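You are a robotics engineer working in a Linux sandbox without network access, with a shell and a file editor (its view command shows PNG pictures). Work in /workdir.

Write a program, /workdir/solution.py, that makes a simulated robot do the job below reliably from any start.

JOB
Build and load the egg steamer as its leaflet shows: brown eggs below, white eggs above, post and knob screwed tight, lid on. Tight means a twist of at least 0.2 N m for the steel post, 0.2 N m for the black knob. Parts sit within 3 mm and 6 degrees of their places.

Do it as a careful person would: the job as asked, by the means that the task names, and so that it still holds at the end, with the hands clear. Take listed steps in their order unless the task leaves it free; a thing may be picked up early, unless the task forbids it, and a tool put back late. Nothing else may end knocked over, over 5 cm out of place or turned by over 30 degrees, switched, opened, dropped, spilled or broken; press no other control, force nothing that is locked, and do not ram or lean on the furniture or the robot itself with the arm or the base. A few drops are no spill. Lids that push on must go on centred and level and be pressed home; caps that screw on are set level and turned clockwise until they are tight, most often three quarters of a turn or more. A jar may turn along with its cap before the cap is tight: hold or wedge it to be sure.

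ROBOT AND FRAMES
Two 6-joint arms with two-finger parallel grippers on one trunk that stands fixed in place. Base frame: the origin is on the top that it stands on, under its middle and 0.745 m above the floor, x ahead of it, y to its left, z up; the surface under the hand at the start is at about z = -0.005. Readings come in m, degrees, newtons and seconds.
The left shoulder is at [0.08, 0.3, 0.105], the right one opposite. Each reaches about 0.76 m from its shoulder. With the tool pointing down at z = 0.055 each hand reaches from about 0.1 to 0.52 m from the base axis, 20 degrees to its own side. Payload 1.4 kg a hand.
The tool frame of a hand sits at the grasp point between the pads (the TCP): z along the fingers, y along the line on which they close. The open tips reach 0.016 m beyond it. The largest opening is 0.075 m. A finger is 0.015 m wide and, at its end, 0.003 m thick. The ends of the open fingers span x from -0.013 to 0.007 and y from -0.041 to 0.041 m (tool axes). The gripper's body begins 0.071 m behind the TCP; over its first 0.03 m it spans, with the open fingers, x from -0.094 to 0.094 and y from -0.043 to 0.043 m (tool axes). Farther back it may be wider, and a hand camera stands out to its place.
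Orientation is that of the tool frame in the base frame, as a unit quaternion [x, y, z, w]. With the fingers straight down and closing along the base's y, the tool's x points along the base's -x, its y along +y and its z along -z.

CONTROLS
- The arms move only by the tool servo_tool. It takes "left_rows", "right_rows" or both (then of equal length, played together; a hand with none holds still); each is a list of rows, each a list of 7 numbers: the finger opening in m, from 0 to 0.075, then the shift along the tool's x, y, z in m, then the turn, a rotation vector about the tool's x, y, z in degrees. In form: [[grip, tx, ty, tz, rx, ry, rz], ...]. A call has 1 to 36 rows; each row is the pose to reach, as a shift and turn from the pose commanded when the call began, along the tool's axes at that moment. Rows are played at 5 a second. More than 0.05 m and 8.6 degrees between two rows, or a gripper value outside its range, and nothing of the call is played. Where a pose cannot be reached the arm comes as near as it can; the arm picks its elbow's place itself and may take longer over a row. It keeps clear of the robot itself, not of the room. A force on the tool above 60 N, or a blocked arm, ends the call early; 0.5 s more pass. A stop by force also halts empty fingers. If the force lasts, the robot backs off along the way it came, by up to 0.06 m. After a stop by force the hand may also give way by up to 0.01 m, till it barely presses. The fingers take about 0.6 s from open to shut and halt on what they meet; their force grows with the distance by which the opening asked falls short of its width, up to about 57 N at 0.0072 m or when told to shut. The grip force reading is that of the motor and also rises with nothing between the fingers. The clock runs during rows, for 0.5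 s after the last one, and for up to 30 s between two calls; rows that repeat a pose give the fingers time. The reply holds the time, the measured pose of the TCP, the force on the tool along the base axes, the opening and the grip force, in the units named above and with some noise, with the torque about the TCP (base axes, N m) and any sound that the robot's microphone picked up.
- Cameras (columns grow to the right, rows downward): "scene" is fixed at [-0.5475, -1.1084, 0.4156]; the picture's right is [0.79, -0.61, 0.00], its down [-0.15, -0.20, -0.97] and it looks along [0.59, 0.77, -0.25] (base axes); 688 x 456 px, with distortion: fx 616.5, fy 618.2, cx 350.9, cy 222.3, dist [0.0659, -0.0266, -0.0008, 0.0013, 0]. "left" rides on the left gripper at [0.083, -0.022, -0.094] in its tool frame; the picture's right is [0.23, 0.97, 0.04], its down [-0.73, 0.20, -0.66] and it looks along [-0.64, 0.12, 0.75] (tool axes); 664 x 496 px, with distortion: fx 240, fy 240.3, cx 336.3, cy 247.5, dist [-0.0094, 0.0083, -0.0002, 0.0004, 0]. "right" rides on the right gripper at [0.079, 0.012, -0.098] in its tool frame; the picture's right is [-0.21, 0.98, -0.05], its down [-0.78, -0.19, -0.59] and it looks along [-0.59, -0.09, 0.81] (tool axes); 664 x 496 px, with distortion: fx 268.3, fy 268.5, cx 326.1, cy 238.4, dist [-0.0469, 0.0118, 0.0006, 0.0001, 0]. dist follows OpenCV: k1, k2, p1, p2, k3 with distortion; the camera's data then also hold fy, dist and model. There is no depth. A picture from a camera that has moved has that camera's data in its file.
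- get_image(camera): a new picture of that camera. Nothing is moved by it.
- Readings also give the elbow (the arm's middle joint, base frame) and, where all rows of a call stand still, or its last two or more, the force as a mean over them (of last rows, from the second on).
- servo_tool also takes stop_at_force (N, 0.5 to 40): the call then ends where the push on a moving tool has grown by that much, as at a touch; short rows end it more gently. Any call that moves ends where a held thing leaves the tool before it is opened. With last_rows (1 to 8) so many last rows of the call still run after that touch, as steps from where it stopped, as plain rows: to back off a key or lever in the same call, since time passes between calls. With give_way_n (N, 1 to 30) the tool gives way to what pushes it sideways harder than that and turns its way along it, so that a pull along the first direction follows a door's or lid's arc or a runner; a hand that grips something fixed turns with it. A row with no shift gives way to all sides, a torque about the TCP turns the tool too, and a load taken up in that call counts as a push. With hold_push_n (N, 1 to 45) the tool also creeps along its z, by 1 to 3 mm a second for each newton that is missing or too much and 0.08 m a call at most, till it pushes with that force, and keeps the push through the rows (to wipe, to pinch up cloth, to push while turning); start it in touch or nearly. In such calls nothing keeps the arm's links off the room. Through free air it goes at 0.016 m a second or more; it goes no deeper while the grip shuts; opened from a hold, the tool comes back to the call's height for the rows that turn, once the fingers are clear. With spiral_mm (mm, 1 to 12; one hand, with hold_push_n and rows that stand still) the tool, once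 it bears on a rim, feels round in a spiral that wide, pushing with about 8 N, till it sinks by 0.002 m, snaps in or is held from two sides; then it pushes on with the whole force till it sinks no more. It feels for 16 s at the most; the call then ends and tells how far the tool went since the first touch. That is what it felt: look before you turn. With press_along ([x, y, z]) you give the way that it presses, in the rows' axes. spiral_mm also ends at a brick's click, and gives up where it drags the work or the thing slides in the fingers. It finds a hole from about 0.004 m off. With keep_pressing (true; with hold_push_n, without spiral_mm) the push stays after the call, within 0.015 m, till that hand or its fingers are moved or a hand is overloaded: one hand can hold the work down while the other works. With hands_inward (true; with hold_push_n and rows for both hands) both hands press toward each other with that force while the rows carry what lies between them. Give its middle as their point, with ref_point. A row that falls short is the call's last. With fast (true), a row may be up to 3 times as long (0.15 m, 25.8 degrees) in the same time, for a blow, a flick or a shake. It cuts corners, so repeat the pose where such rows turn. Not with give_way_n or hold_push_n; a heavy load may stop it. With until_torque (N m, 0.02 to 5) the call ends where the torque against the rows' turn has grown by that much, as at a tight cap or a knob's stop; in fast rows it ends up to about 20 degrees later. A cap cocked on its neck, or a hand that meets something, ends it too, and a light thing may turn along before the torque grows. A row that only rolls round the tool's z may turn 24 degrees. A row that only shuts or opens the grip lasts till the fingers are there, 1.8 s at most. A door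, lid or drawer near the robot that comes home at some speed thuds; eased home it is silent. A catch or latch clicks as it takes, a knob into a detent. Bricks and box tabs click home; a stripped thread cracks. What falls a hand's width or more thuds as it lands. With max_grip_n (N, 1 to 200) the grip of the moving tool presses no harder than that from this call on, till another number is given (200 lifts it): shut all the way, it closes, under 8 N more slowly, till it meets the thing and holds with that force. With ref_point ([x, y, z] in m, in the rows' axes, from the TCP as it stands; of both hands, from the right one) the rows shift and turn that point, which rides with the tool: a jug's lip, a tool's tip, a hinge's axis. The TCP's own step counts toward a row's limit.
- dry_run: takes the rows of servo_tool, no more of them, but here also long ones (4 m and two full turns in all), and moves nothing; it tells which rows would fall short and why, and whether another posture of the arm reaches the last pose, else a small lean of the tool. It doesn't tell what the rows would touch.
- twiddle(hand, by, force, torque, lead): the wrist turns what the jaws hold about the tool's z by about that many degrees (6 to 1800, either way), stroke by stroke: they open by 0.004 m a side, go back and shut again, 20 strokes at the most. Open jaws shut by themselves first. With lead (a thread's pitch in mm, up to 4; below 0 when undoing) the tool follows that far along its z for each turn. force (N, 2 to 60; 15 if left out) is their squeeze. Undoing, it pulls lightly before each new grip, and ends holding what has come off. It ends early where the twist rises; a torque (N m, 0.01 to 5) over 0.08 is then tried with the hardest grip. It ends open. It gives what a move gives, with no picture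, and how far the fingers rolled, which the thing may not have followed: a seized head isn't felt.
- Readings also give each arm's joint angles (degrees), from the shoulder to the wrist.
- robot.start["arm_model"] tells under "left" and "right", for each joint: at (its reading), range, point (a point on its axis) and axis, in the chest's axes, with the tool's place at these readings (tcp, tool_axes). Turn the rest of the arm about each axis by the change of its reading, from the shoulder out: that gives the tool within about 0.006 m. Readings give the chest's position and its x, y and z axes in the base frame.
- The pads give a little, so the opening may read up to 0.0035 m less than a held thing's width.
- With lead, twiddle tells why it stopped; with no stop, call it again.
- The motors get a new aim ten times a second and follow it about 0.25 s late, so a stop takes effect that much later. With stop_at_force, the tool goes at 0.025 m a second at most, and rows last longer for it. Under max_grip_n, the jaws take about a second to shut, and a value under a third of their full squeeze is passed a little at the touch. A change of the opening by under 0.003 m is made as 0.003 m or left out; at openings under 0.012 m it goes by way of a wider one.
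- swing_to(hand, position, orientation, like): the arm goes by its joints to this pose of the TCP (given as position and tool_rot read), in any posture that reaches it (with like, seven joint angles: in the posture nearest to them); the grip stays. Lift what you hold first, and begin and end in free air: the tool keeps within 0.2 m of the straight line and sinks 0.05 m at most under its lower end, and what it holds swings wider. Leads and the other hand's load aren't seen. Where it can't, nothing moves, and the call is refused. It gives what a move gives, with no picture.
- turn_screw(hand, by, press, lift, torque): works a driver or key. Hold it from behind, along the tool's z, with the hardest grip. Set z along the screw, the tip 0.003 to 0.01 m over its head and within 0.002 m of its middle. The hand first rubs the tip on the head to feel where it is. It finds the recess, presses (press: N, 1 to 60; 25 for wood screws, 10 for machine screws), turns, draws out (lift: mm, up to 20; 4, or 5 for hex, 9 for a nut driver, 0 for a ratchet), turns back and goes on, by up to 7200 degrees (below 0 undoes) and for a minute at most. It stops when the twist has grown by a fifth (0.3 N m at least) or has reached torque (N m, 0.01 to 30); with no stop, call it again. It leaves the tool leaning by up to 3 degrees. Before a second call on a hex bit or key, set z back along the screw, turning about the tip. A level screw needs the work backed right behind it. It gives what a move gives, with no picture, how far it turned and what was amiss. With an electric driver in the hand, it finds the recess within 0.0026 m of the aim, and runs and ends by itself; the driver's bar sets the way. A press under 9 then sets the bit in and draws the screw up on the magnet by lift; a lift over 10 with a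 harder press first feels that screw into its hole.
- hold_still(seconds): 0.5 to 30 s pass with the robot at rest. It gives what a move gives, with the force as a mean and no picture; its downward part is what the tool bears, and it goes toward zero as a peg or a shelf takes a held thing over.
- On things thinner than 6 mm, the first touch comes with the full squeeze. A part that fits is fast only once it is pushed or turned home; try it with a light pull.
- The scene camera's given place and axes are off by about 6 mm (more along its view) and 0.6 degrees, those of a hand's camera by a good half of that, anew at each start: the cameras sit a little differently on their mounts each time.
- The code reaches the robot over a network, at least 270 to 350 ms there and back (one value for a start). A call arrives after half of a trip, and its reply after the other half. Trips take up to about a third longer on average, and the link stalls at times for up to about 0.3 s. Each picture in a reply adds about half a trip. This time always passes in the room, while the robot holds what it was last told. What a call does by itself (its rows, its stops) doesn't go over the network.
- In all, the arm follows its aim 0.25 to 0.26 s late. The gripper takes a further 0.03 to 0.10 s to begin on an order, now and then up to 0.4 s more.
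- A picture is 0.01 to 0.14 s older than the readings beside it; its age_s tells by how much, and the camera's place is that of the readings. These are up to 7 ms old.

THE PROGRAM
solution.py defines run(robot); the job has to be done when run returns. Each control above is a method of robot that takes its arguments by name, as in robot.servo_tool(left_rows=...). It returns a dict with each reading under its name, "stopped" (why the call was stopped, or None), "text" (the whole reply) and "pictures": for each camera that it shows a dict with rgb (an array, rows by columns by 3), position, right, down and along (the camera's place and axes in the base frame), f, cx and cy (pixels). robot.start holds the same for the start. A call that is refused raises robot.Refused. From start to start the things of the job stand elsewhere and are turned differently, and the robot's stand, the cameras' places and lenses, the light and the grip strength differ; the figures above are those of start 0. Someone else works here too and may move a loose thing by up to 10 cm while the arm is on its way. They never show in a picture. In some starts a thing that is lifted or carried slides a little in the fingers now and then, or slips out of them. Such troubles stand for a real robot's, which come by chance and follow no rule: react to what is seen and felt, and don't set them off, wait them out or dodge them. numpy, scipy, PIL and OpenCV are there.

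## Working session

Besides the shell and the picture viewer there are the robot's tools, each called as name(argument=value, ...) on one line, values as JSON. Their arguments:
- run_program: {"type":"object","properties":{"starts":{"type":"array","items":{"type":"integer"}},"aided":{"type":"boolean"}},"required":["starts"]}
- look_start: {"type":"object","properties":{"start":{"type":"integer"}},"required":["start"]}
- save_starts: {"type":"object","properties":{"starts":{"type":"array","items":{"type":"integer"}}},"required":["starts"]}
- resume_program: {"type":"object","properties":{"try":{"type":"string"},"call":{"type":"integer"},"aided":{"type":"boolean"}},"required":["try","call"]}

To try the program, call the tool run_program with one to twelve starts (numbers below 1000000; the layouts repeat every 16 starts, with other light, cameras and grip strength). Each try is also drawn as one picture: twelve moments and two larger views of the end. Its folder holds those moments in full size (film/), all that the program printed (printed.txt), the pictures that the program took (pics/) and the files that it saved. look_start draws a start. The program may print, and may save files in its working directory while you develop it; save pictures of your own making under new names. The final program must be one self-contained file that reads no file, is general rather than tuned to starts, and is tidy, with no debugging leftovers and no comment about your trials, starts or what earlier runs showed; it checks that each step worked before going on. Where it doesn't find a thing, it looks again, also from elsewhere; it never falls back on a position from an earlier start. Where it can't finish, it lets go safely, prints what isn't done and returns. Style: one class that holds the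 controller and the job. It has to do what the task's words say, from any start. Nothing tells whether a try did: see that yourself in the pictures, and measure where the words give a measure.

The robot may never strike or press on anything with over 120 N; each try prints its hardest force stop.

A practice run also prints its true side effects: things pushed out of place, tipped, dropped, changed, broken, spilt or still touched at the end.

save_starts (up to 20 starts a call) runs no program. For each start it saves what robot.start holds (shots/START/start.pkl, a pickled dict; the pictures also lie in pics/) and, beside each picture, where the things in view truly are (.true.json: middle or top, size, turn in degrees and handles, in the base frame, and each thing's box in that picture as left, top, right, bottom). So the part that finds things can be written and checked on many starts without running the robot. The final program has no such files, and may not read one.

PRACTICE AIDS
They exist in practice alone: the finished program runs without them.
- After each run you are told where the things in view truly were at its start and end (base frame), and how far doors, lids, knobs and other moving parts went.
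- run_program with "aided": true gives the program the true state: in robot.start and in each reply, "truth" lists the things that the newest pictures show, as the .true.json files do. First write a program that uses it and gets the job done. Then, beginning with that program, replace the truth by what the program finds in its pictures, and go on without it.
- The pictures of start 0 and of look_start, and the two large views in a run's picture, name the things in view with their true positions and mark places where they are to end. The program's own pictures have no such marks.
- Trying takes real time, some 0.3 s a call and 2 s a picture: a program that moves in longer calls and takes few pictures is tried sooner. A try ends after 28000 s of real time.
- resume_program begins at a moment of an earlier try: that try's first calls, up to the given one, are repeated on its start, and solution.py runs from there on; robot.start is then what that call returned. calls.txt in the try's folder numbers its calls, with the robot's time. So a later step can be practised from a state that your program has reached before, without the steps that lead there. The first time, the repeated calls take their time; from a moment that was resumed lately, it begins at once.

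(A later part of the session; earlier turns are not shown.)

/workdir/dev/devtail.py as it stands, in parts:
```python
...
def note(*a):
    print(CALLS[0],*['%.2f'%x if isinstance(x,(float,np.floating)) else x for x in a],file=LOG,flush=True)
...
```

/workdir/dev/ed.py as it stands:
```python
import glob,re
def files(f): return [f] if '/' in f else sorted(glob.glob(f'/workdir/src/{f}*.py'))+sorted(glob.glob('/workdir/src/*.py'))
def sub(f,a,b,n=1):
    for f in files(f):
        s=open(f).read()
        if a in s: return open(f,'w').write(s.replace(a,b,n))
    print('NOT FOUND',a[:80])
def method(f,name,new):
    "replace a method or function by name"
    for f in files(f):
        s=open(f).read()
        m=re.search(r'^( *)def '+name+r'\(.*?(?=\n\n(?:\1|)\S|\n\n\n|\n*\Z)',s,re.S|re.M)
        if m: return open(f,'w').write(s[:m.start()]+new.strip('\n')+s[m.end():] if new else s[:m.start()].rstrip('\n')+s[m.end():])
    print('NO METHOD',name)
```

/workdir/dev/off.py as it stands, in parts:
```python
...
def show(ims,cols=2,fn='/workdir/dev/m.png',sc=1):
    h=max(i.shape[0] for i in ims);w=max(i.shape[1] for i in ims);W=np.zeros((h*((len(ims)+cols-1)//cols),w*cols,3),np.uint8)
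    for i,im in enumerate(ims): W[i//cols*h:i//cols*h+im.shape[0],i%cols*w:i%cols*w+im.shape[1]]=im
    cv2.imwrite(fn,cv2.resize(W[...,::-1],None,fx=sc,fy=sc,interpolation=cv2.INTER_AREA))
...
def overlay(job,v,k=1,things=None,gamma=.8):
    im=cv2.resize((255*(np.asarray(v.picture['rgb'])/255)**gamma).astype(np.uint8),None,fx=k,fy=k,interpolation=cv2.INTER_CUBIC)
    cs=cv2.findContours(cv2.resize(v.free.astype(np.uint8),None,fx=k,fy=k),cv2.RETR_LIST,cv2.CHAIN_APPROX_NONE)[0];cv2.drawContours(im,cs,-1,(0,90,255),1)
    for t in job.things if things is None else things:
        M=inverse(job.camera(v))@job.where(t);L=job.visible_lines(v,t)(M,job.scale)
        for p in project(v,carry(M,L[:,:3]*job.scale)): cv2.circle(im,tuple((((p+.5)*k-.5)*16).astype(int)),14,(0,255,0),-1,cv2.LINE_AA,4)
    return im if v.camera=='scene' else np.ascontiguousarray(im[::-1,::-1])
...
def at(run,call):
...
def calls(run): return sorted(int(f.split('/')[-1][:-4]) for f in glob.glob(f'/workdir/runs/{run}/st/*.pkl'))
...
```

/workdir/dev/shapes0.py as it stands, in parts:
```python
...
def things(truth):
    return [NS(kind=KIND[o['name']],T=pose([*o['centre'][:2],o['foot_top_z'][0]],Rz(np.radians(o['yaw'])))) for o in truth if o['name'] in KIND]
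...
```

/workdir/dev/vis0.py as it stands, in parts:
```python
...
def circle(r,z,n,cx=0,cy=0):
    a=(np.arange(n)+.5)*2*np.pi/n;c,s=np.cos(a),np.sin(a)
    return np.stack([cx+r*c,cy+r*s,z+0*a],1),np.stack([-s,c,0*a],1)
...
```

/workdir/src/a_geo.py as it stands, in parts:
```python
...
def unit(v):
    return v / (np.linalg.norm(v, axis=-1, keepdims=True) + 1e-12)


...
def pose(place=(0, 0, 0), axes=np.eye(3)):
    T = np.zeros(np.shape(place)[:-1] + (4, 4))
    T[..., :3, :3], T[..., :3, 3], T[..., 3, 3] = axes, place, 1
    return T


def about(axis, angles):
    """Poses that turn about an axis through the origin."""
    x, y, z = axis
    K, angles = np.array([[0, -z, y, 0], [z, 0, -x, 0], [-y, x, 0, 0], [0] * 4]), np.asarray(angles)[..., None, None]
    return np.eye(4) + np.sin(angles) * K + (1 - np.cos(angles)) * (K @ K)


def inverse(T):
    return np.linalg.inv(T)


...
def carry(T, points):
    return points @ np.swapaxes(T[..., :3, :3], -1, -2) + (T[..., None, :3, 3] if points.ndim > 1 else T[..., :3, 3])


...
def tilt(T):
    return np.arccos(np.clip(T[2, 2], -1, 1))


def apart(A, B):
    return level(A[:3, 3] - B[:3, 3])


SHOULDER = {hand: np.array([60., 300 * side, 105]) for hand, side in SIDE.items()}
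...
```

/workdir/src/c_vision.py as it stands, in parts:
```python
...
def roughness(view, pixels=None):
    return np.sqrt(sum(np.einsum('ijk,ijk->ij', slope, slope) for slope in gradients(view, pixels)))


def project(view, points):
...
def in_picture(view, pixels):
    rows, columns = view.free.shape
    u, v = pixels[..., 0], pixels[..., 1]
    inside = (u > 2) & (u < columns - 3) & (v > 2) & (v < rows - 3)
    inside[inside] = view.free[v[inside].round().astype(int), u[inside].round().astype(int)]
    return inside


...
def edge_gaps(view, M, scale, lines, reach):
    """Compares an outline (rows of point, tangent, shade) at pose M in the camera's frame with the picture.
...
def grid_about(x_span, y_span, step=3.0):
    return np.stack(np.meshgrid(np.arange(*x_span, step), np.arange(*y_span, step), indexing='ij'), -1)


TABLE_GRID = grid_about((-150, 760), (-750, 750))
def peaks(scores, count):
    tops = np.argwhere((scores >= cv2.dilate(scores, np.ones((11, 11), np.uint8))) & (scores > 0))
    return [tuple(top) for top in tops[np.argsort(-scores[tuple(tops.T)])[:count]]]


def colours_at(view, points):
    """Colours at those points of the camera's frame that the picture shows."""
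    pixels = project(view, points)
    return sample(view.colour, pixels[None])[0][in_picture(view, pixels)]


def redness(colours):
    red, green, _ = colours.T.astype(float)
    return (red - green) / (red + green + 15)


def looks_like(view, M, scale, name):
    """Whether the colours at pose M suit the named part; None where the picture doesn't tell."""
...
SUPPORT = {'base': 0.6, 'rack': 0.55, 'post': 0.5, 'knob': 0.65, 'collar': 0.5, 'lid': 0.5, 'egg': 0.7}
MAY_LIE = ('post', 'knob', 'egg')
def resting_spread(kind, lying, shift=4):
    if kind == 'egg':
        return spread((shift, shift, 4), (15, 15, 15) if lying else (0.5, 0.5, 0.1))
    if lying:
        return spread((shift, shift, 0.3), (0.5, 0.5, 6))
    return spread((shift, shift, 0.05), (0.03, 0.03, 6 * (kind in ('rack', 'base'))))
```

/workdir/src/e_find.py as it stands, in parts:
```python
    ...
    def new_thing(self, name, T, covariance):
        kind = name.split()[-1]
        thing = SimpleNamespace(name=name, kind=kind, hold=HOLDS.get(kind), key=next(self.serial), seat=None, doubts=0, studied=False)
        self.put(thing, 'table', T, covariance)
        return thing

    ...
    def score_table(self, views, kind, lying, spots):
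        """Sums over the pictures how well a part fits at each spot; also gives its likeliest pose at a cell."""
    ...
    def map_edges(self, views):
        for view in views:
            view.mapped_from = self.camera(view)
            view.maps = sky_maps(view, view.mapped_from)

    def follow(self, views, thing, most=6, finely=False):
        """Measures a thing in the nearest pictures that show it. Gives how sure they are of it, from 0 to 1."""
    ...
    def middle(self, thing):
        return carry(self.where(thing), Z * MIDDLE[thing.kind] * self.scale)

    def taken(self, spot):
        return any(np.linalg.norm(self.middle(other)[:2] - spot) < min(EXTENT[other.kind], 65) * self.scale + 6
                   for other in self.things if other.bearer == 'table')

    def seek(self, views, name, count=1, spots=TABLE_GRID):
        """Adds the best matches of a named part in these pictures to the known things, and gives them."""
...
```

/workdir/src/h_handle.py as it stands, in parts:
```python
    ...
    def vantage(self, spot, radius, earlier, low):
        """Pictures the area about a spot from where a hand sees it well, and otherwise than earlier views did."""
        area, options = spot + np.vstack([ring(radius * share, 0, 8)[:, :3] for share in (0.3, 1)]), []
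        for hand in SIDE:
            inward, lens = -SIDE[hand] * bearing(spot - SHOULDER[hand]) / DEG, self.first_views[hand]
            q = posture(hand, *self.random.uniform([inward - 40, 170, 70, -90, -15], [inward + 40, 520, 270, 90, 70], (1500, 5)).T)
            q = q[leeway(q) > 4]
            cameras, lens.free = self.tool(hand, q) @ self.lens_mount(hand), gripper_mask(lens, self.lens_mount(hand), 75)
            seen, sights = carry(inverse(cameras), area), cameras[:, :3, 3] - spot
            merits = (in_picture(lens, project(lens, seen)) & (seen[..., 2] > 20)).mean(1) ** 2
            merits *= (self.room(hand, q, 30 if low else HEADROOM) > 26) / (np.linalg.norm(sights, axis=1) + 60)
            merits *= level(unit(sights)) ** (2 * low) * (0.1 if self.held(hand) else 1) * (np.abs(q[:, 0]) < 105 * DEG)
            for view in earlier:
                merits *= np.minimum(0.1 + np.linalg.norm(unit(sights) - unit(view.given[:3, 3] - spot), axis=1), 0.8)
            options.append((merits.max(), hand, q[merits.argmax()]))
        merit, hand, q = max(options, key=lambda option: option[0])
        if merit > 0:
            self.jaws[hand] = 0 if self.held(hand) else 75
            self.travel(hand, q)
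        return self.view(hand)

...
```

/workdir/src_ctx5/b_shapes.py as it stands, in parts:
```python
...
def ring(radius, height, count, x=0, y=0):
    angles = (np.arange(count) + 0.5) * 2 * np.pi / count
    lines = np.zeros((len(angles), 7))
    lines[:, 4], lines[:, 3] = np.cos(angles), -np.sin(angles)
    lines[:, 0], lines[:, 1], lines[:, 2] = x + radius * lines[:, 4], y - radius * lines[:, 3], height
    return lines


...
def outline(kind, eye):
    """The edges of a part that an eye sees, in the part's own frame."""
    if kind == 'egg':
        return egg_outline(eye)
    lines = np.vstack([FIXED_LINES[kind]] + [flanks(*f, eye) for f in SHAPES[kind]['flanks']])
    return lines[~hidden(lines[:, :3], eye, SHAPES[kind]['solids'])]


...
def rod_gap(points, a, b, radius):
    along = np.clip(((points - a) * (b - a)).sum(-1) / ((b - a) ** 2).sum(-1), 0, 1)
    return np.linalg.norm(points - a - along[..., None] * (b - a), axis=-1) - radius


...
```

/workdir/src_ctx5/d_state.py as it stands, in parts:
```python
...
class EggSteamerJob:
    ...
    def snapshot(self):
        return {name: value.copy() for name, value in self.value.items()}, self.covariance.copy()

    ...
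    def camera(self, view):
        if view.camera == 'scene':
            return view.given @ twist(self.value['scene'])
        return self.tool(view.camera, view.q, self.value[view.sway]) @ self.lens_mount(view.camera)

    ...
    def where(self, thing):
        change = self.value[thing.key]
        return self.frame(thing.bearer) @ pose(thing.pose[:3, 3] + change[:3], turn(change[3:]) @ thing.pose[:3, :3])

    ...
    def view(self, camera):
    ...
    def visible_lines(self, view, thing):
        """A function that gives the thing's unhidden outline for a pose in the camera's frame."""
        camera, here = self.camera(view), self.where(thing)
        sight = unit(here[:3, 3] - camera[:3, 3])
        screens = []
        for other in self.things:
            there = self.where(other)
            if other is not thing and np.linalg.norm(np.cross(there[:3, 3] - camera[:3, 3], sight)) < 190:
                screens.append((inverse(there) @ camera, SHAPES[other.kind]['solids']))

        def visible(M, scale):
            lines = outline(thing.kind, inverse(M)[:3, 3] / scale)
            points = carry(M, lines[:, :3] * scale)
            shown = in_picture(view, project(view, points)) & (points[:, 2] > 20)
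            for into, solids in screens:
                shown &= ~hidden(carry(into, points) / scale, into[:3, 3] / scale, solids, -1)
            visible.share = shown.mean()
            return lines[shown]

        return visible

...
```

```bash
cd /workdir; awk '$1>=752 && $1<=775' runs/026_start50/notes.txt | grep -v 'path\|glide\|approach' | cut -c1-220 | head -40;  awk '$1>=724 && $1<=740' runs/026_start59/notes.txt | grep 'white egg' | cut -c1-220 | head; cat > dev/g6.py <<'E'
from off import *
run,a,b=sys.argv[1],int(sys.argv[2]),int(sys.argv[3])
C=[c for c in calls(run) if a<=c<=b];print(C);ims=[]
for c in C:
    j,v=at(run,c);ims.append(overlay(j,v))
show(ims,2)
E
cd dev; python3 g6.py 026_start50 755 764
```

```text
752 ASKED left [107.04 432.14  28.77] [ 0.14  0.04 -0.99] -162.18 2.83 every row is in reach
752 PICK white egg left 1.81 lean 8.00 
754  sight white egg 0.30 1.00 1.00 1.56
754 look left [True]
754   est white egg [108.   432.23  26.06] z0 26.1 tilt 0.4 true ([109.0, 432.0, 27.0], 0, 13.0, [0.0, 54.0])
755 MOVED white egg [0.109, 0.432, 0.027] [-46.  78.  -6.] 84
756  sight white egg 0.30 0.12 1.00 0.81
756  sight white egg 2.50 0.10 1.00 0.14
756  sight white egg 8 0.15 1.00 0.94
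756  sight white egg 9 0.23 1.00 1.88
756 look left [False]
756   est white egg [108.   432.23  26.06] z0 26.1 tilt 0.4 true ([63.0, 510.0, 21.0], 84, 28.0, [-8.0, 50.0])
756 RELOCATE white egg [108.   432.23  26.06] 0
764 white egg 0.55[ 61 509]L 0.45[271 284] 0.38[ 73 497] 0.32[289 506] 0.30[295 326]L 0.16[247 503]L 0.15[244 500] 0.06[205 500]L
770 white egg 0.36[ 61 509]L 0.34[106 374]L 0.33[166 254] 0.32[169 278] 0.29[-10 254] 0.25[172 287]L 0.25[ 22 386] 0.08[124 476]L
775 white egg 0.32[ 661 -498] 0.31[ 598 -432] 0.30[ 622 -468] 0.27[ 661 -399] 0.21[ 604 -546]L 0.19[ 598 -438]L 0.16[ 691 -405]L 0.16[ 442 -594]L
724  sight white egg 0.30 1.00 1.00 0.92
724   est white egg [106.47 469.63  23.15] z0 23.1 tilt 0.4 true ([105.0, 468.0, 23.0], 0, 48.0, [-7.0, 53.0])
724   est white egg [198.   339.23  23.58] z0 23.6 tilt 0.1 true ([198.0, 339.0, 23.0], 0, 95.0, [-7.0, 53.0])
725 MOVED white egg [0.105, 0.468, 0.023] [-54.  62.  -7.] 85
726  sight white egg 0.30 0.10 1.00 0.81
726  sight white egg 2.50 0.17 1.00 0.47
726  sight white egg 8 0.17 1.00 0.09
726  sight white egg 9 0.27 1.00 2.57
726   est white egg [106.47 469.63  23.15] z0 23.1 tilt 0.4 true ([51.0, 530.0, 16.0], 85, 41.0, [-11.0, 44.0])
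726   est white egg [198.   339.23  23.58] z0 23.6 tilt 0.1 true ([198.0, 339.0, 23.0], 0, 95.0, [-7.0, 53.0])
[756, 758, 760, 764]
```

View /workdir/dev/m.png

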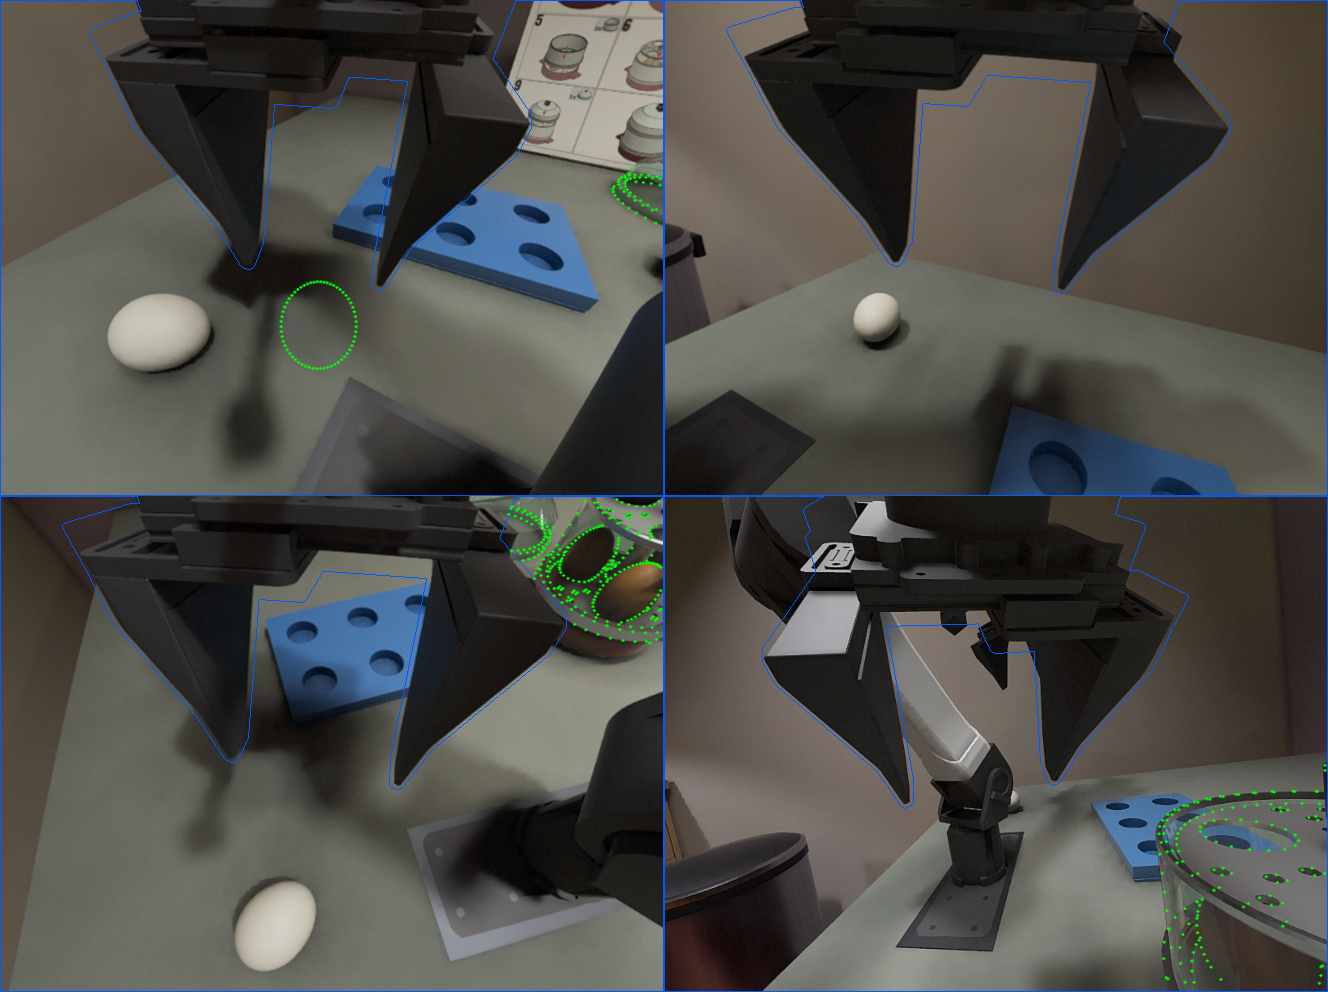

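```bash
cd /workdir/dev; export OMP_NUM_THREADS=1 OPENBLAS_NUM_THREADS=1; cat > g7.py <<'E'
from off import *
import off
run,name=sys.argv[1:3];C=[int(c) for c in sys.argv[3:]]
V=[at(run,c)[1] for c in C];j=at(run,C[-1])[0];j.map_edges(V)
m=j.measure
def meas(v,t,*a,**k):
    f=m(v,t,*a,**k)
    if f and abs(j.middle(t)[1]-520)<30 and j.middle(t)[0]<100:
        M=f.pose;middle=M[:3,3];right=unit(np.cross(middle,Y));disc=ring(24*f.scale,0,16)[:,:2]@[right,np.cross(unit(middle),right)]
        inner=middle+np.vstack([0.2*disc,0.4*disc,0.55*disc]);px=project(v,inner);r=roughness(v,px[None])[0]
        print(v.call,j.middle(t),j.where(t)[:3,2],'sup %.2f share %.2f strain %.1f blur %.2f'%(f.support,f.share,f.strain,f.blur),looks_like(v,f.pose,f.scale,name),'rough',((np.percentile(r,[30,50,70])-v.grain)*v.focus[0]/middle[2]),np.median(redness(colours_at(v,inner))).round(2))
    return f
j.measure=meas
j.seek(V,name,1,grid_about([-80,300],[240,620]))
E
python3 g7.py 026_start50 'white egg' 758 760 764;  awk '$1>=726 && $1<=745' ../runs/026_start59/notes.txt | grep '^[0-9]* white egg' | cut -c1-200; ls ../runs/026_start59/st | awk '$1>="724" && $1<="740"' | tr '\n' ' '
```

```text
760 [ 73.   498.    26.05] [0. 0. 1.] sup 0.42 share 1.00 strain 5.5 blur 0.71 True rough [-0.53 -0.16  0.48] 0.01
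758 [ 73.   498.    26.05] [0. 0. 1.] sup 0.65 share 1.00 strain 0.7 blur 1.00 False rough [2.5  4.41 8.18] 0.02
764 [ 73.   498.    26.05] [0. 0. 1.] sup 0.30 share 1.00 strain 0.5 blur 1.94 False rough [ 5.93 11.36 15.13] 0.01
760 [ 61.   510.    19.81] [-0.68  0.74  0.  ] sup 0.68 share 1.00 strain 2.0 blur 0.74 True rough [-0.77 -0.52  0.02] 0.01
758 [ 61.   510.    19.81] [-0.68  0.74  0.  ] sup 0.83 share 1.00 strain 0.4 blur 1.06 True rough [0.89 2.59 3.47] 0.01
764 [ 60.84 510.77  19.58] [-0.56  0.83 -0.03] sup 0.43 share 1.00 strain 3.1 blur 2.00 False rough [ 1.12  5.63 15.4 ] 0.0
white egg 0.55[ 61 510]L 0.45[289 249] 0.37[ 73 498] 0.32[289 507] 0.16[244 501] 0.15[247 504]L 0.13[298 327]L 0.05[205 501]L
734 white egg 0.50[ 51 531]L 0.27[ 69 519] 0.26[111 300]L 0.22[ 84 381] 0.11[ -5 351]L 0.11[-68 399] 0.11[ 78 375]L 0.05[ 18 348]
724.pkl 726.pkl 728.pkl 730.pkl 734.pkl 738.pkl 
```

```bash
cd /workdir/dev; export OMP_NUM_THREADS=1 OPENBLAS_NUM_THREADS=1; grep -n 'def rest_poses' -A16 ../src/b_shapes.py; cat >> g7.py <<'E'
ims=[]
def meas2(v,t,*a,**k):
    f=m(v,t,*a,**k)
    if f and abs(j.middle(t)[1]-520)<30 and j.middle(t)[0]<100 and tilt(j.where(t))>1:
        L=outline('egg',inverse(f.pose)[:3,3]/f.scale);P=project(v,carry(f.pose,L[:,:3]*f.scale));g,fo,_=edge_gaps(v,f.pose,f.scale,L,3)
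        c=P.mean(0).astype(int);im=cv2.resize(cv2.getRectSubPix(v.picture['rgb'],(121,121),(float(c[0]),float(c[1]))),None,fx=4,fy=4,interpolation=cv2.INTER_CUBIC)
        for p,a,b in zip(P,g,fo): cv2.circle(im,tuple(((p-c+60.5)*4).astype(int)),2,(0,255,0) if b and abs(a)<.9 else (255,255,0) if b else (255,0,0),-1)
        ims.append(im)
    return f
j.measure=meas2;j.things=[t for t in j.things if t.seat or t.name!=name or j.middle(t)[0]>100]
j.seek(V,name,1,grid_about([-80,300],[240,620]));show(ims,3,fn='/workdir/dev/m%s.png'%run[-2:])
E
python3 g7.py 026_start50 'white egg' 758 760 764 >/dev/null; python3 g7.py 026_start59 'white egg' 728 730 734; python3 mont.py m.png 1 1 0 m50.png m59.png
```

```text
124:def rest_poses(kind, lying):
125-    """The ways in which a part rests on a table with its middle over the origin."""
126-    if not lying:
127-        rest = pose(Z * egg_reach(-1)) if kind == 'egg' else pose()
128-        headings = range(0, 120, 8) if kind == 'rack' else [0]
129-    elif kind == 'egg':
130-        rest, headings = pose(Z * egg_reach(0), turn(Y * 90 * DEG)), range(0, 180, 30)
131-    elif kind == 'post':
132-        rest, headings = pose((-35, 0, 11.4), turn(Y * 93.4 * DEG)), range(0, 360, 10)
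133-    else:
134-        rest, headings = pose((-12, 0, 11.3), turn(Y * 90 * DEG)), range(0, 360, 20)
135-    return about(Z, np.multiply(headings, DEG)) @ rest
136-
137-
138-def box_gap(*excesses):
139-    """Signed distance to a box from how far a point lies beyond it along each axis."""
140-    excesses = np.array(excesses)
730 [ 70.   519.    23.67] [0. 0. 1.] sup 0.35 share 1.00 strain 0.7 blur 0.89 True rough [1.24 3.14 5.65] 0.06
728 [ 70.   519.    23.67] [0. 0. 1.] sup 0.45 share 1.00 strain 0.3 blur 1.32 False rough [2.79 4.34 8.13] 0.06
734 [ 70.   519.    23.67] [0. 0. 1.] sup 0.27 share 1.00 strain 2.9 blur 2.16 False rough [1.42 2.51 3.55] 0.05
730 [ 52.   531.    16.79] [-0.55  0.84  0.  ] sup 0.78 share 1.00 strain 0.3 blur 0.96 True rough [0.55 1.39 2.46] 0.06
728 [ 52.38 531.7   17.21] [-0.66  0.75 -0.03] sup 0.75 share 1.00 strain 0.6 blur 1.40 False rough [1.59 3.7  6.91] 0.06
734 [ 52.89 531.05  17.81] [-0.65  0.75 -0.05] sup 0.23 share 1.00 strain 0.7 blur 2.22 True rough [1.09 2.19 3.06] 0.05
white egg 0.50[ 52 531]L 0.35[151 303] 0.27[ 70 519] 0.12[-80 402] 0.11[ -8 351]L 0.10[ 79 375]L 0.05[ 19 348] 0.04[-38 423]L
white egg 0.50[ 52 531]L 0.35[151 303] 0.27[ 70 519] 0.12[-80 402] 0.11[ -8 351]L 0.10[ 79 375]L 0.05[ 19 348] 0.04[-38 423]L
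```

View /workdir/dev/m.png

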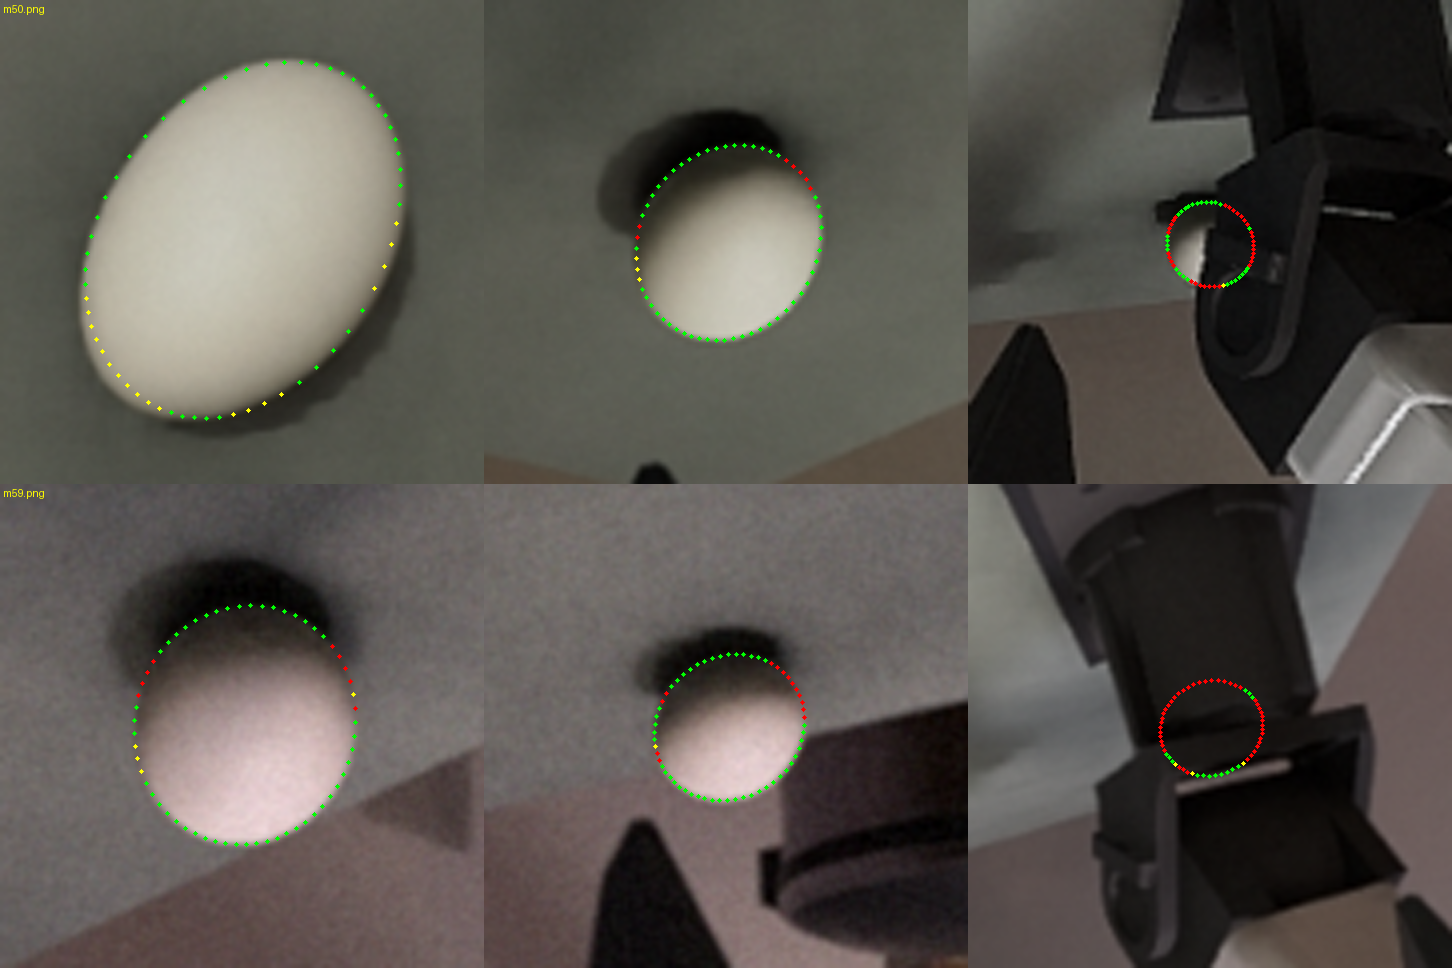

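```bash
cd /workdir; export OMP_NUM_THREADS=1 OPENBLAS_NUM_THREADS=1; sed -n 76,123p src/b_shapes.py; sed -n 138,199p src/b_shapes.py; ls dev dev/cache
```

```text
def rack_holes():
    lines = []
    for third in np.arange(3) * 120 * DEG:
        for radius, count, out, angle in ((16.64, 18, HOLE_CIRCLE, 0), (2.57, 4, 24.9, 60), (2.57, 4, 38.4, 60),
                                          (2.57, 4, 50.8, 50.26), (2.57, 4, 50.8, 69.74)):
            lines.append(ring(radius, 2.1, count, out * np.cos(third + angle * DEG), out * np.sin(third + angle * DEG)))
    return lines


def fixed_lines(kind):
    extras = rack_holes() if kind == 'rack' else []
    return np.vstack([np.zeros((0, 7))] + [ring(*r) for r in SHAPES[kind]['rings']] + extras)


FIXED_LINES = {kind: fixed_lines(kind) for kind in SHAPES}


def hull_points(kind):
    """Points on a part's outside."""
    if kind == 'egg':
        return np.vstack([ring(r, z, 12) for r, z in ((6, -26.3), (16, -17.5), (20.8, -2), (17, 14), (6, 26))])[:, :3]
    return np.vstack([ring(outer, z, 24 if outer > 40 else 6)
                      for _, outer, *ends in SHAPES[kind]['solids'] + SHAPES[kind].get('glass', []) for z in ends])[:, :3]


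HULLS = {kind: hull_points(kind) for kind in SHAPES}


def hidden(points, eye, solids, skin=0.6):
    """Which points lie behind one of the solid rings."""
    rays = eye - points + 1e-9
    a, b, c = (rays[:, :2] ** 2).sum(1), (points * rays)[:, :2].sum(1), (points[:, :2] ** 2).sum(1)
    inner, outer, low, high = np.array(solids, float).T[:, :, None]
    ends = (np.array([low + skin, high - skin]) - points[:, 2]) / rays[:, 2]
    first, last = np.maximum(ends.min(0), 0), np.minimum(ends.max(0), 1)
    closest, entry, leave = (a * t * t + 2 * b * t + c for t in (np.clip(-b / a, first, last), first, last))
    return ((last > first) & (closest < (outer - skin) ** 2)
            & (np.maximum(entry, leave) > (inner + skin) ** 2 * (inner > 0))).any(0)


def outline(kind, eye):
    """The edges of a part that an eye sees, in the part's own frame."""
    if kind == 'egg':
        return egg_outline(eye)
    lines = np.vstack([FIXED_LINES[kind]] + [flanks(*f, eye) for f in SHAPES[kind]['flanks']])
    return lines[~hidden(lines[:, :3], eye, SHAPES[kind]['solids'])]


def box_gap(*excesses):
    """Signed distance to a box from how far a point lies beyond it along each axis."""
    excesses = np.array(excesses)
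    return np.sqrt((np.maximum(excesses, 0) ** 2).sum(0)) + np.minimum(excesses.max(0), 0)


def rod_gap(points, a, b, radius):
    along = np.clip(((points - a) * (b - a)).sum(-1) / ((b - a) ** 2).sum(-1), 0, 1)
    return np.linalg.norm(points - a - along[..., None] * (b - a), axis=-1) - radius


def part_gap(kind, points, filled=False):
    """Signed distance to a part, in its own frame."""
    (x, y, z), r = points.T, level(points)
    if kind == 'egg':
        return np.hypot(r, np.maximum(np.abs(z) - 6, 0)) - 20.8
    pieces = SHAPES[kind]['solids'] + SHAPES[kind].get('glass', []) + SHAPES[kind].get('hollow', []) * filled
    inner, outer, low, high = np.array(pieces).T[:, :, None]
    gaps = box_gap(np.maximum(np.where(inner, inner, -99) - r, r - outer), np.maximum(low - z, z - high)).min(0)
    if kind == 'base':
        return np.minimum(gaps, box_gap(np.abs(np.abs(x) - 78) - 12, np.abs(y) - 19, np.abs(z - 24) - 5))
    return gaps


# ---------------------------------------------------------------- the gripper

FINGER_TIP = [(7.65, 1.65, 11.66), (7.18, -0.74, 12.14), (-4.84, -1.34, 10.03), (-54.07, 1.65, -45.21)]
FINGER_EDGES = (np.array([(5.97, 23.2, -64.08), (7.95, 21.63, -51.95), (8.17, 6.06, -15.3)] + FINGER_TIP),
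                np.array([(7.64, 23.55, -62.76), (8.02, 23.43, -56.2), (7.91, 6.38, -15.37)] + FINGER_TIP))


def finger_corners(hand, opening):
    return [((edge + Y * opening / 2) * [1, side, 1], side)
            for edge, side in zip(FINGER_EDGES, (SIDE[hand], -SIDE[hand]))]


def finger_outline(hand, opening):
    counts = (4, 14, 10, 1, 4, 8) if opening > 60 else (4, 14, 10, 1)
    return np.vstack([segment(a + (b - a) * 0.06, b + (a - b) * 0.06, count, -side)
                      for corners, side in finger_corners(hand, opening)
                      for a, b, count in zip(corners, corners[1:], counts)])


def box_corners(*spans):
    return np.array(list(itertools.product(*spans)), float)


def gripper_mask(view, mount, opening):
    """False where the hand's camera sees its own gripper."""
    side, half = SIDE[view.camera], opening / 2
    bodies = [box_corners((-70, -16), (-40, 40), (-150, -70)), box_corners((-70, -2), (-42, 42), (-92, -68)),
              box_corners((-20, 5), (side * (half - 37), side * (half + 24)), (-76, -62)),
              box_corners((-90, -68), (0, -side * (half + 24)), (-76, -62))]
    for corners, way in finger_corners(view.camera, opening):
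        root = box_corners((-80, 4), (way * (half + 4), way * (half + 24)), (-64,))
        bodies += [np.vstack([corners[[0, 1, 2, 5, 6]], root]), corners[2:]]
    mask = np.zeros(view.free.shape, np.uint8)
    for body in bodies:
        cv2.fillConvexPoly(mask, cv2.convexHull(project(view, carry(inverse(mount), body)).round().astype(np.int32)), 1)
    return cv2.dilate(mask, cv2.getStructuringElement(cv2.MORPH_ELLIPSE, (7, 7))) == 0


dev:
ba0.py
ba005.pkl
ba005b.pkl
ba1.py
ba2.py
c1.py
cache
cache.py
devtail.py
dims.py
dry.py
dry2.py
dry3.py
dry4.py
dry5.py
dry6.py
dry7.py
e1.py
ed.py
em.pkl
em.py
em2.py
em3.py
facs.pkl
facs.py
fing.py
g1.py
g2.py
g3.py
g4.py
g5.py
g6.py
g7.py
kin.py
lay.py
lay2.py
layouts.pkl
lib0.py
m.png
m50.png
m59.png
mem.py
memlog.sh
mont.py
off.py
p1.py
p2.py
p3.py
p4.py
ped.py
roll.py
s.sh
scenes0.png
scenes1.png
shapes0.py
sum.sh
t1.py
t2.py
t3.py
truth.py
vis0.py
w1.py
x1.py
x2.py
x3.py
x4.py
x5.py

dev/cache:
0.pkl
1.pkl
10.pkl
11.pkl
12.pkl
13.pkl
14.pkl
19.pkl
2.pkl
3.pkl
31.pkl
4.pkl
5.pkl
6.pkl
7.pkl
8.pkl
9.pkl
```

```bash
cd /workdir; export OMP_NUM_THREADS=1 OPENBLAS_NUM_THREADS=1; PYTHONPATH=dev python3 - <<'E'
from ed import *
sub('d','''        screens = []
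''','''        screens = [(pose(-shoulder) @ camera, [(0, 40, -105, 45)]) for shoulder in SHOULDER.values()
                   if rod_gap(shoulder, camera[:3, 3], here[:3, 3], 190) < 0]
''')
sub('h','''            merits = (in_picture(lens, project(lens, seen)) & (seen[..., 2] > 20)).mean(1) ** 2
''','''            clear = np.all([rod_gap(top - 30 * Z, cameras[:, None, :3, 3], area, 55) > 0 for top in SHOULDER.values()], 0)
            merits = (in_picture(lens, project(lens, seen)) & (seen[..., 2] > 20) & clear).mean(1) ** 2
''')
method('e','seek','''    def try_out(self, views, name, T, lying):
        """How well the pictures bear out a part at this pose."""
        before = self.snapshot()
        merit = self.follow(views, self.new_thing(name, T, resting_spread(name.split()[-1], lying)), 4)
        self.value, self.covariance = before
        return merit

    def seek(self, views, name, count=1, spots=TABLE_GRID, leniency=0):
        """Adds the best matches of a named part in these pictures to the known things, and gives them."""
        kind, trials, found = name.split()[-1], [], []
        for lying in (False, True)[:1 + (kind in MAY_LIE)]:
            scores, pose_at = self.score_table(views, kind, lying, spots)
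            tried, toppled = 0, lying and kind == 'egg'
            for cell in peaks(scores, 50):
                if tried > count + 2 or self.taken(spots[cell]):
                    continue
                T = pose_at(cell)
                votes = [looks_like(view, inverse(view.mapped_from) @ T, self.scale, name) for view in views
                         if apart(view.mapped_from, T) < 600]
                if votes.count(True) > 0.4 * votes.count(False):
                    tried += 1
                    for guess in T @ about(X, [0, np.pi][:1 + toppled]):
                        merit = self.try_out(views, name, guess, lying) + 0.05 * scores[cell]
                        note(name, '%.2f%s' % (merit, spots[cell].astype(int)) + 'L' * lying) if merit > 0.4 else 0
                        if merit > SUPPORT[kind] - leniency:
                            trials.append((merit - 0.1 * toppled, spots[cell], guess, lying))
        for merit, spot, T, lying in sorted(trials, key=lambda trial: -trial[0]):
            if len(found) < count and not self.taken(spot):
                found.append(self.new_thing(name, T, resting_spread(kind, lying)))
                self.follow(views, found[-1])
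                self.things.append(found[-1])
        return found
''')
E
cat dev/cache.py; cd dev;  python3 g7.py 026_start50 'white egg' 758 760 764 | grep -v sup; python3 g7.py 026_start59 'white egg' 728 730 734 | grep -v sup; grep -h '^[0-9]* \(white\|brown\) egg [0-9]' ../runs/02[3-6]_*/notes.txt | awk '$1>60' | cut -c1-60 | awk '{print substr($4,1,4), $0}' | sort -r | head -30
```

```text
import off
from off import *
off.KEPT_VIEWS=40
os.makedirs('cache',exist_ok=True)
for run in sys.argv[1:]:
    t=time.time();job,V,T=prep(run);V=V[:16]
    b=job.find_base(V);tb=[o for o in T if o['name']=='steamer base']
    miss=job.seek_missing(V)
    for o in T:
        if o['name'] in miss and not job.taken(np.multiply(o['centre'][:2],1000)):
            k=KIND[o['name']];ly=k=='post';R=rest_poses(k,ly)[0];R[:3,3]*=job.scale
            job.things.append(job.new_thing(o['name'],pose((*np.multiply(o['centre'][:2],1000),job.table))@about(Z,o['yaw']*DEG)@R,resting_spread(k,ly)))
    job.map_clutter(V)
    print('RES',run,miss,'yaw',bearing(job.where(b)[:3,0])/DEG,tb and tb[0]['yaw'],[int(tilt(job.where(t))/DEG) for t in job.things if t.kind=='egg'],[o['tilt'] for o in T if KIND[o['name']]=='egg'])
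    im=cv2.applyColorMap((np.sqrt(job.clutter/280)*255).astype(np.uint8),cv2.COLORMAP_VIRIDIS)[...,::-1].copy()
    px=lambda p:(int((p[1]+750)/3),int((p[0]+150)/3))
    for t in job.things: cv2.circle(im,px(job.middle(t)),int(EXTENT[t.kind]/3),(255,255,255))
    for o in {o['name']:o for v in V+job.S for o in v.truth if o['name'] not in KIND}.values():
        if o['size'][0]<.45: cv2.polylines(im,[np.array([px(p) for p in cv2.boxPoints((tuple(np.multiply(o['centre'][:2],1000)),tuple(np.multiply(o['size'][:2],1000)),o['yaw']))])],1,(255,0,0))
    cv2.imwrite(f'/tmp/{run}.png',im[::-1,::-1,::-1])
    del job.S,job.robot,job.clutter_gaps;job.reading={}
    pickle.dump(job.__dict__,open(f'cache/{run.split("start")[1]}.pkl','wb'))
white egg 0.45[289 249]
white egg 0.70[ 61 510]L
white egg 0.86[ 61 510]L
white egg 0.45[289 249]
white egg 0.70[ 61 510]L
white egg 0.86[ 61 510]L
white egg 0.68[ 52 531]L
white egg 0.68[ 52 531]L
white egg 0.40[ 79 375]L
white egg 0.68[ 52 531]L
white egg 0.68[ 52 531]L
white egg 0.40[ 79 375]L
1.02 711 brown egg 1.02[ 23 173] 0.35[ 26 176]L 0.27[-84 107]L 0.
0.99 622 brown egg 0.99[ 24 173] 0.48[ 24 176]L 0.17[-152   95] 0
0.96 845 white egg 0.96[ 37 111] 0.47[ 37 111]L 0.32[-151   39] 0
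0.96 428 white egg 0.96[149 342] 0.62[149 348]L 0.23[  0 288] 0.2
0.90 292 brown egg 0.90[ 53 116]L 0.35[ 50 119] 0.10[203  56]
0.89 245 brown egg 0.89[204 -31]L 0.48[-56 -76] 0.35[198 -34] 0.2
0.81 760 white egg 0.81[399 240]L 0.35[396 237] 0.24[138 405] 0.2
0.76 269 brown egg 0.76[304 579]L 0.48[301 576] 0.10[313 525] 0.0
0.73 755 white egg 0.73[ 133 -287]L 0.44[ 136 -281] 0.31[   7 -29
0.73 718 white egg 0.73[ 132 -285]L 0.53[ 135 -291] 0.41[  72 -42
0.70 1159 white egg 0.70[ 51 531]L 0.46[ 54 528] 0.26[ 33 549] 0.
0.66 1073 white egg 0.66[ 51 531]L 0.30[ 75 372]L 0.28[279 639] 0
0.64 1117 white egg 0.64[ 53 529]L 0.38[ 65 517] 0.28[-28 517] 0.
0.63 906 white egg 0.63[619 107] 0.36[649  95] 0.36[646 137] 0.36
0.63 811 white egg 0.63[619 104] 0.48[667 119] 0.40[670 119]L 0.4
0.62 657 brown egg 0.62[ 155 -381]L 0.56[ 155 -381] 0.47[ 263 -44
0.61 1088 white egg 0.61[619 104] 0.56[709 308] 0.54[625 104]L 0.
0.59 742 white egg 0.59[ 133 -284]L 0.32[ 136 -278] 0.19[ 115 -16
0.59 699 white egg 0.59[ 132 -285]L 0.46[ 135 -285] 0.35[   9 -29
0.56 566 brown egg 0.56[ 263 -447]L 0.47[ 158 -381] 0.47[ 263 -44
0.56 1032 white egg 0.56[ 61 512]L 0.30[  7 284]L 0.23[ 91 332] 0
0.55 764 white egg 0.55[ 61 509]L 0.45[271 284] 0.38[ 73 497] 0.3
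0.54 796 white egg 0.54[ 48 537]L 0.33[ 48 534] 0.21[102 342] 0.1
0.54 456 brown egg 0.54[312 179]L 0.35[210 140] 0.35[294 146] 0.3
0.53 992 white egg 0.53[ 71 502] 0.51[ 62 511]L 0.24[284 484] 0.1
0.53 396 brown egg 0.53[ 203 -477] 0.52[ 263 -444] 0.44[ 263 -444
0.52 889 white egg 0.52[ 51 531]L 0.49[ 66 513] 0.29[ 66 588] 0.2
0.52 821 white egg 0.52[ 62 511]L 0.51[ 71 499] 0.28[  8 280]L 0.
0.51 684 brown egg 0.51[ 378 -393] 0.46[ 417 -456] 0.46[ 378 -396
0.51 479 brown egg 0.51[ 167 -378] 0.50[ 161 -381]L 0.46[ 203 -47
```

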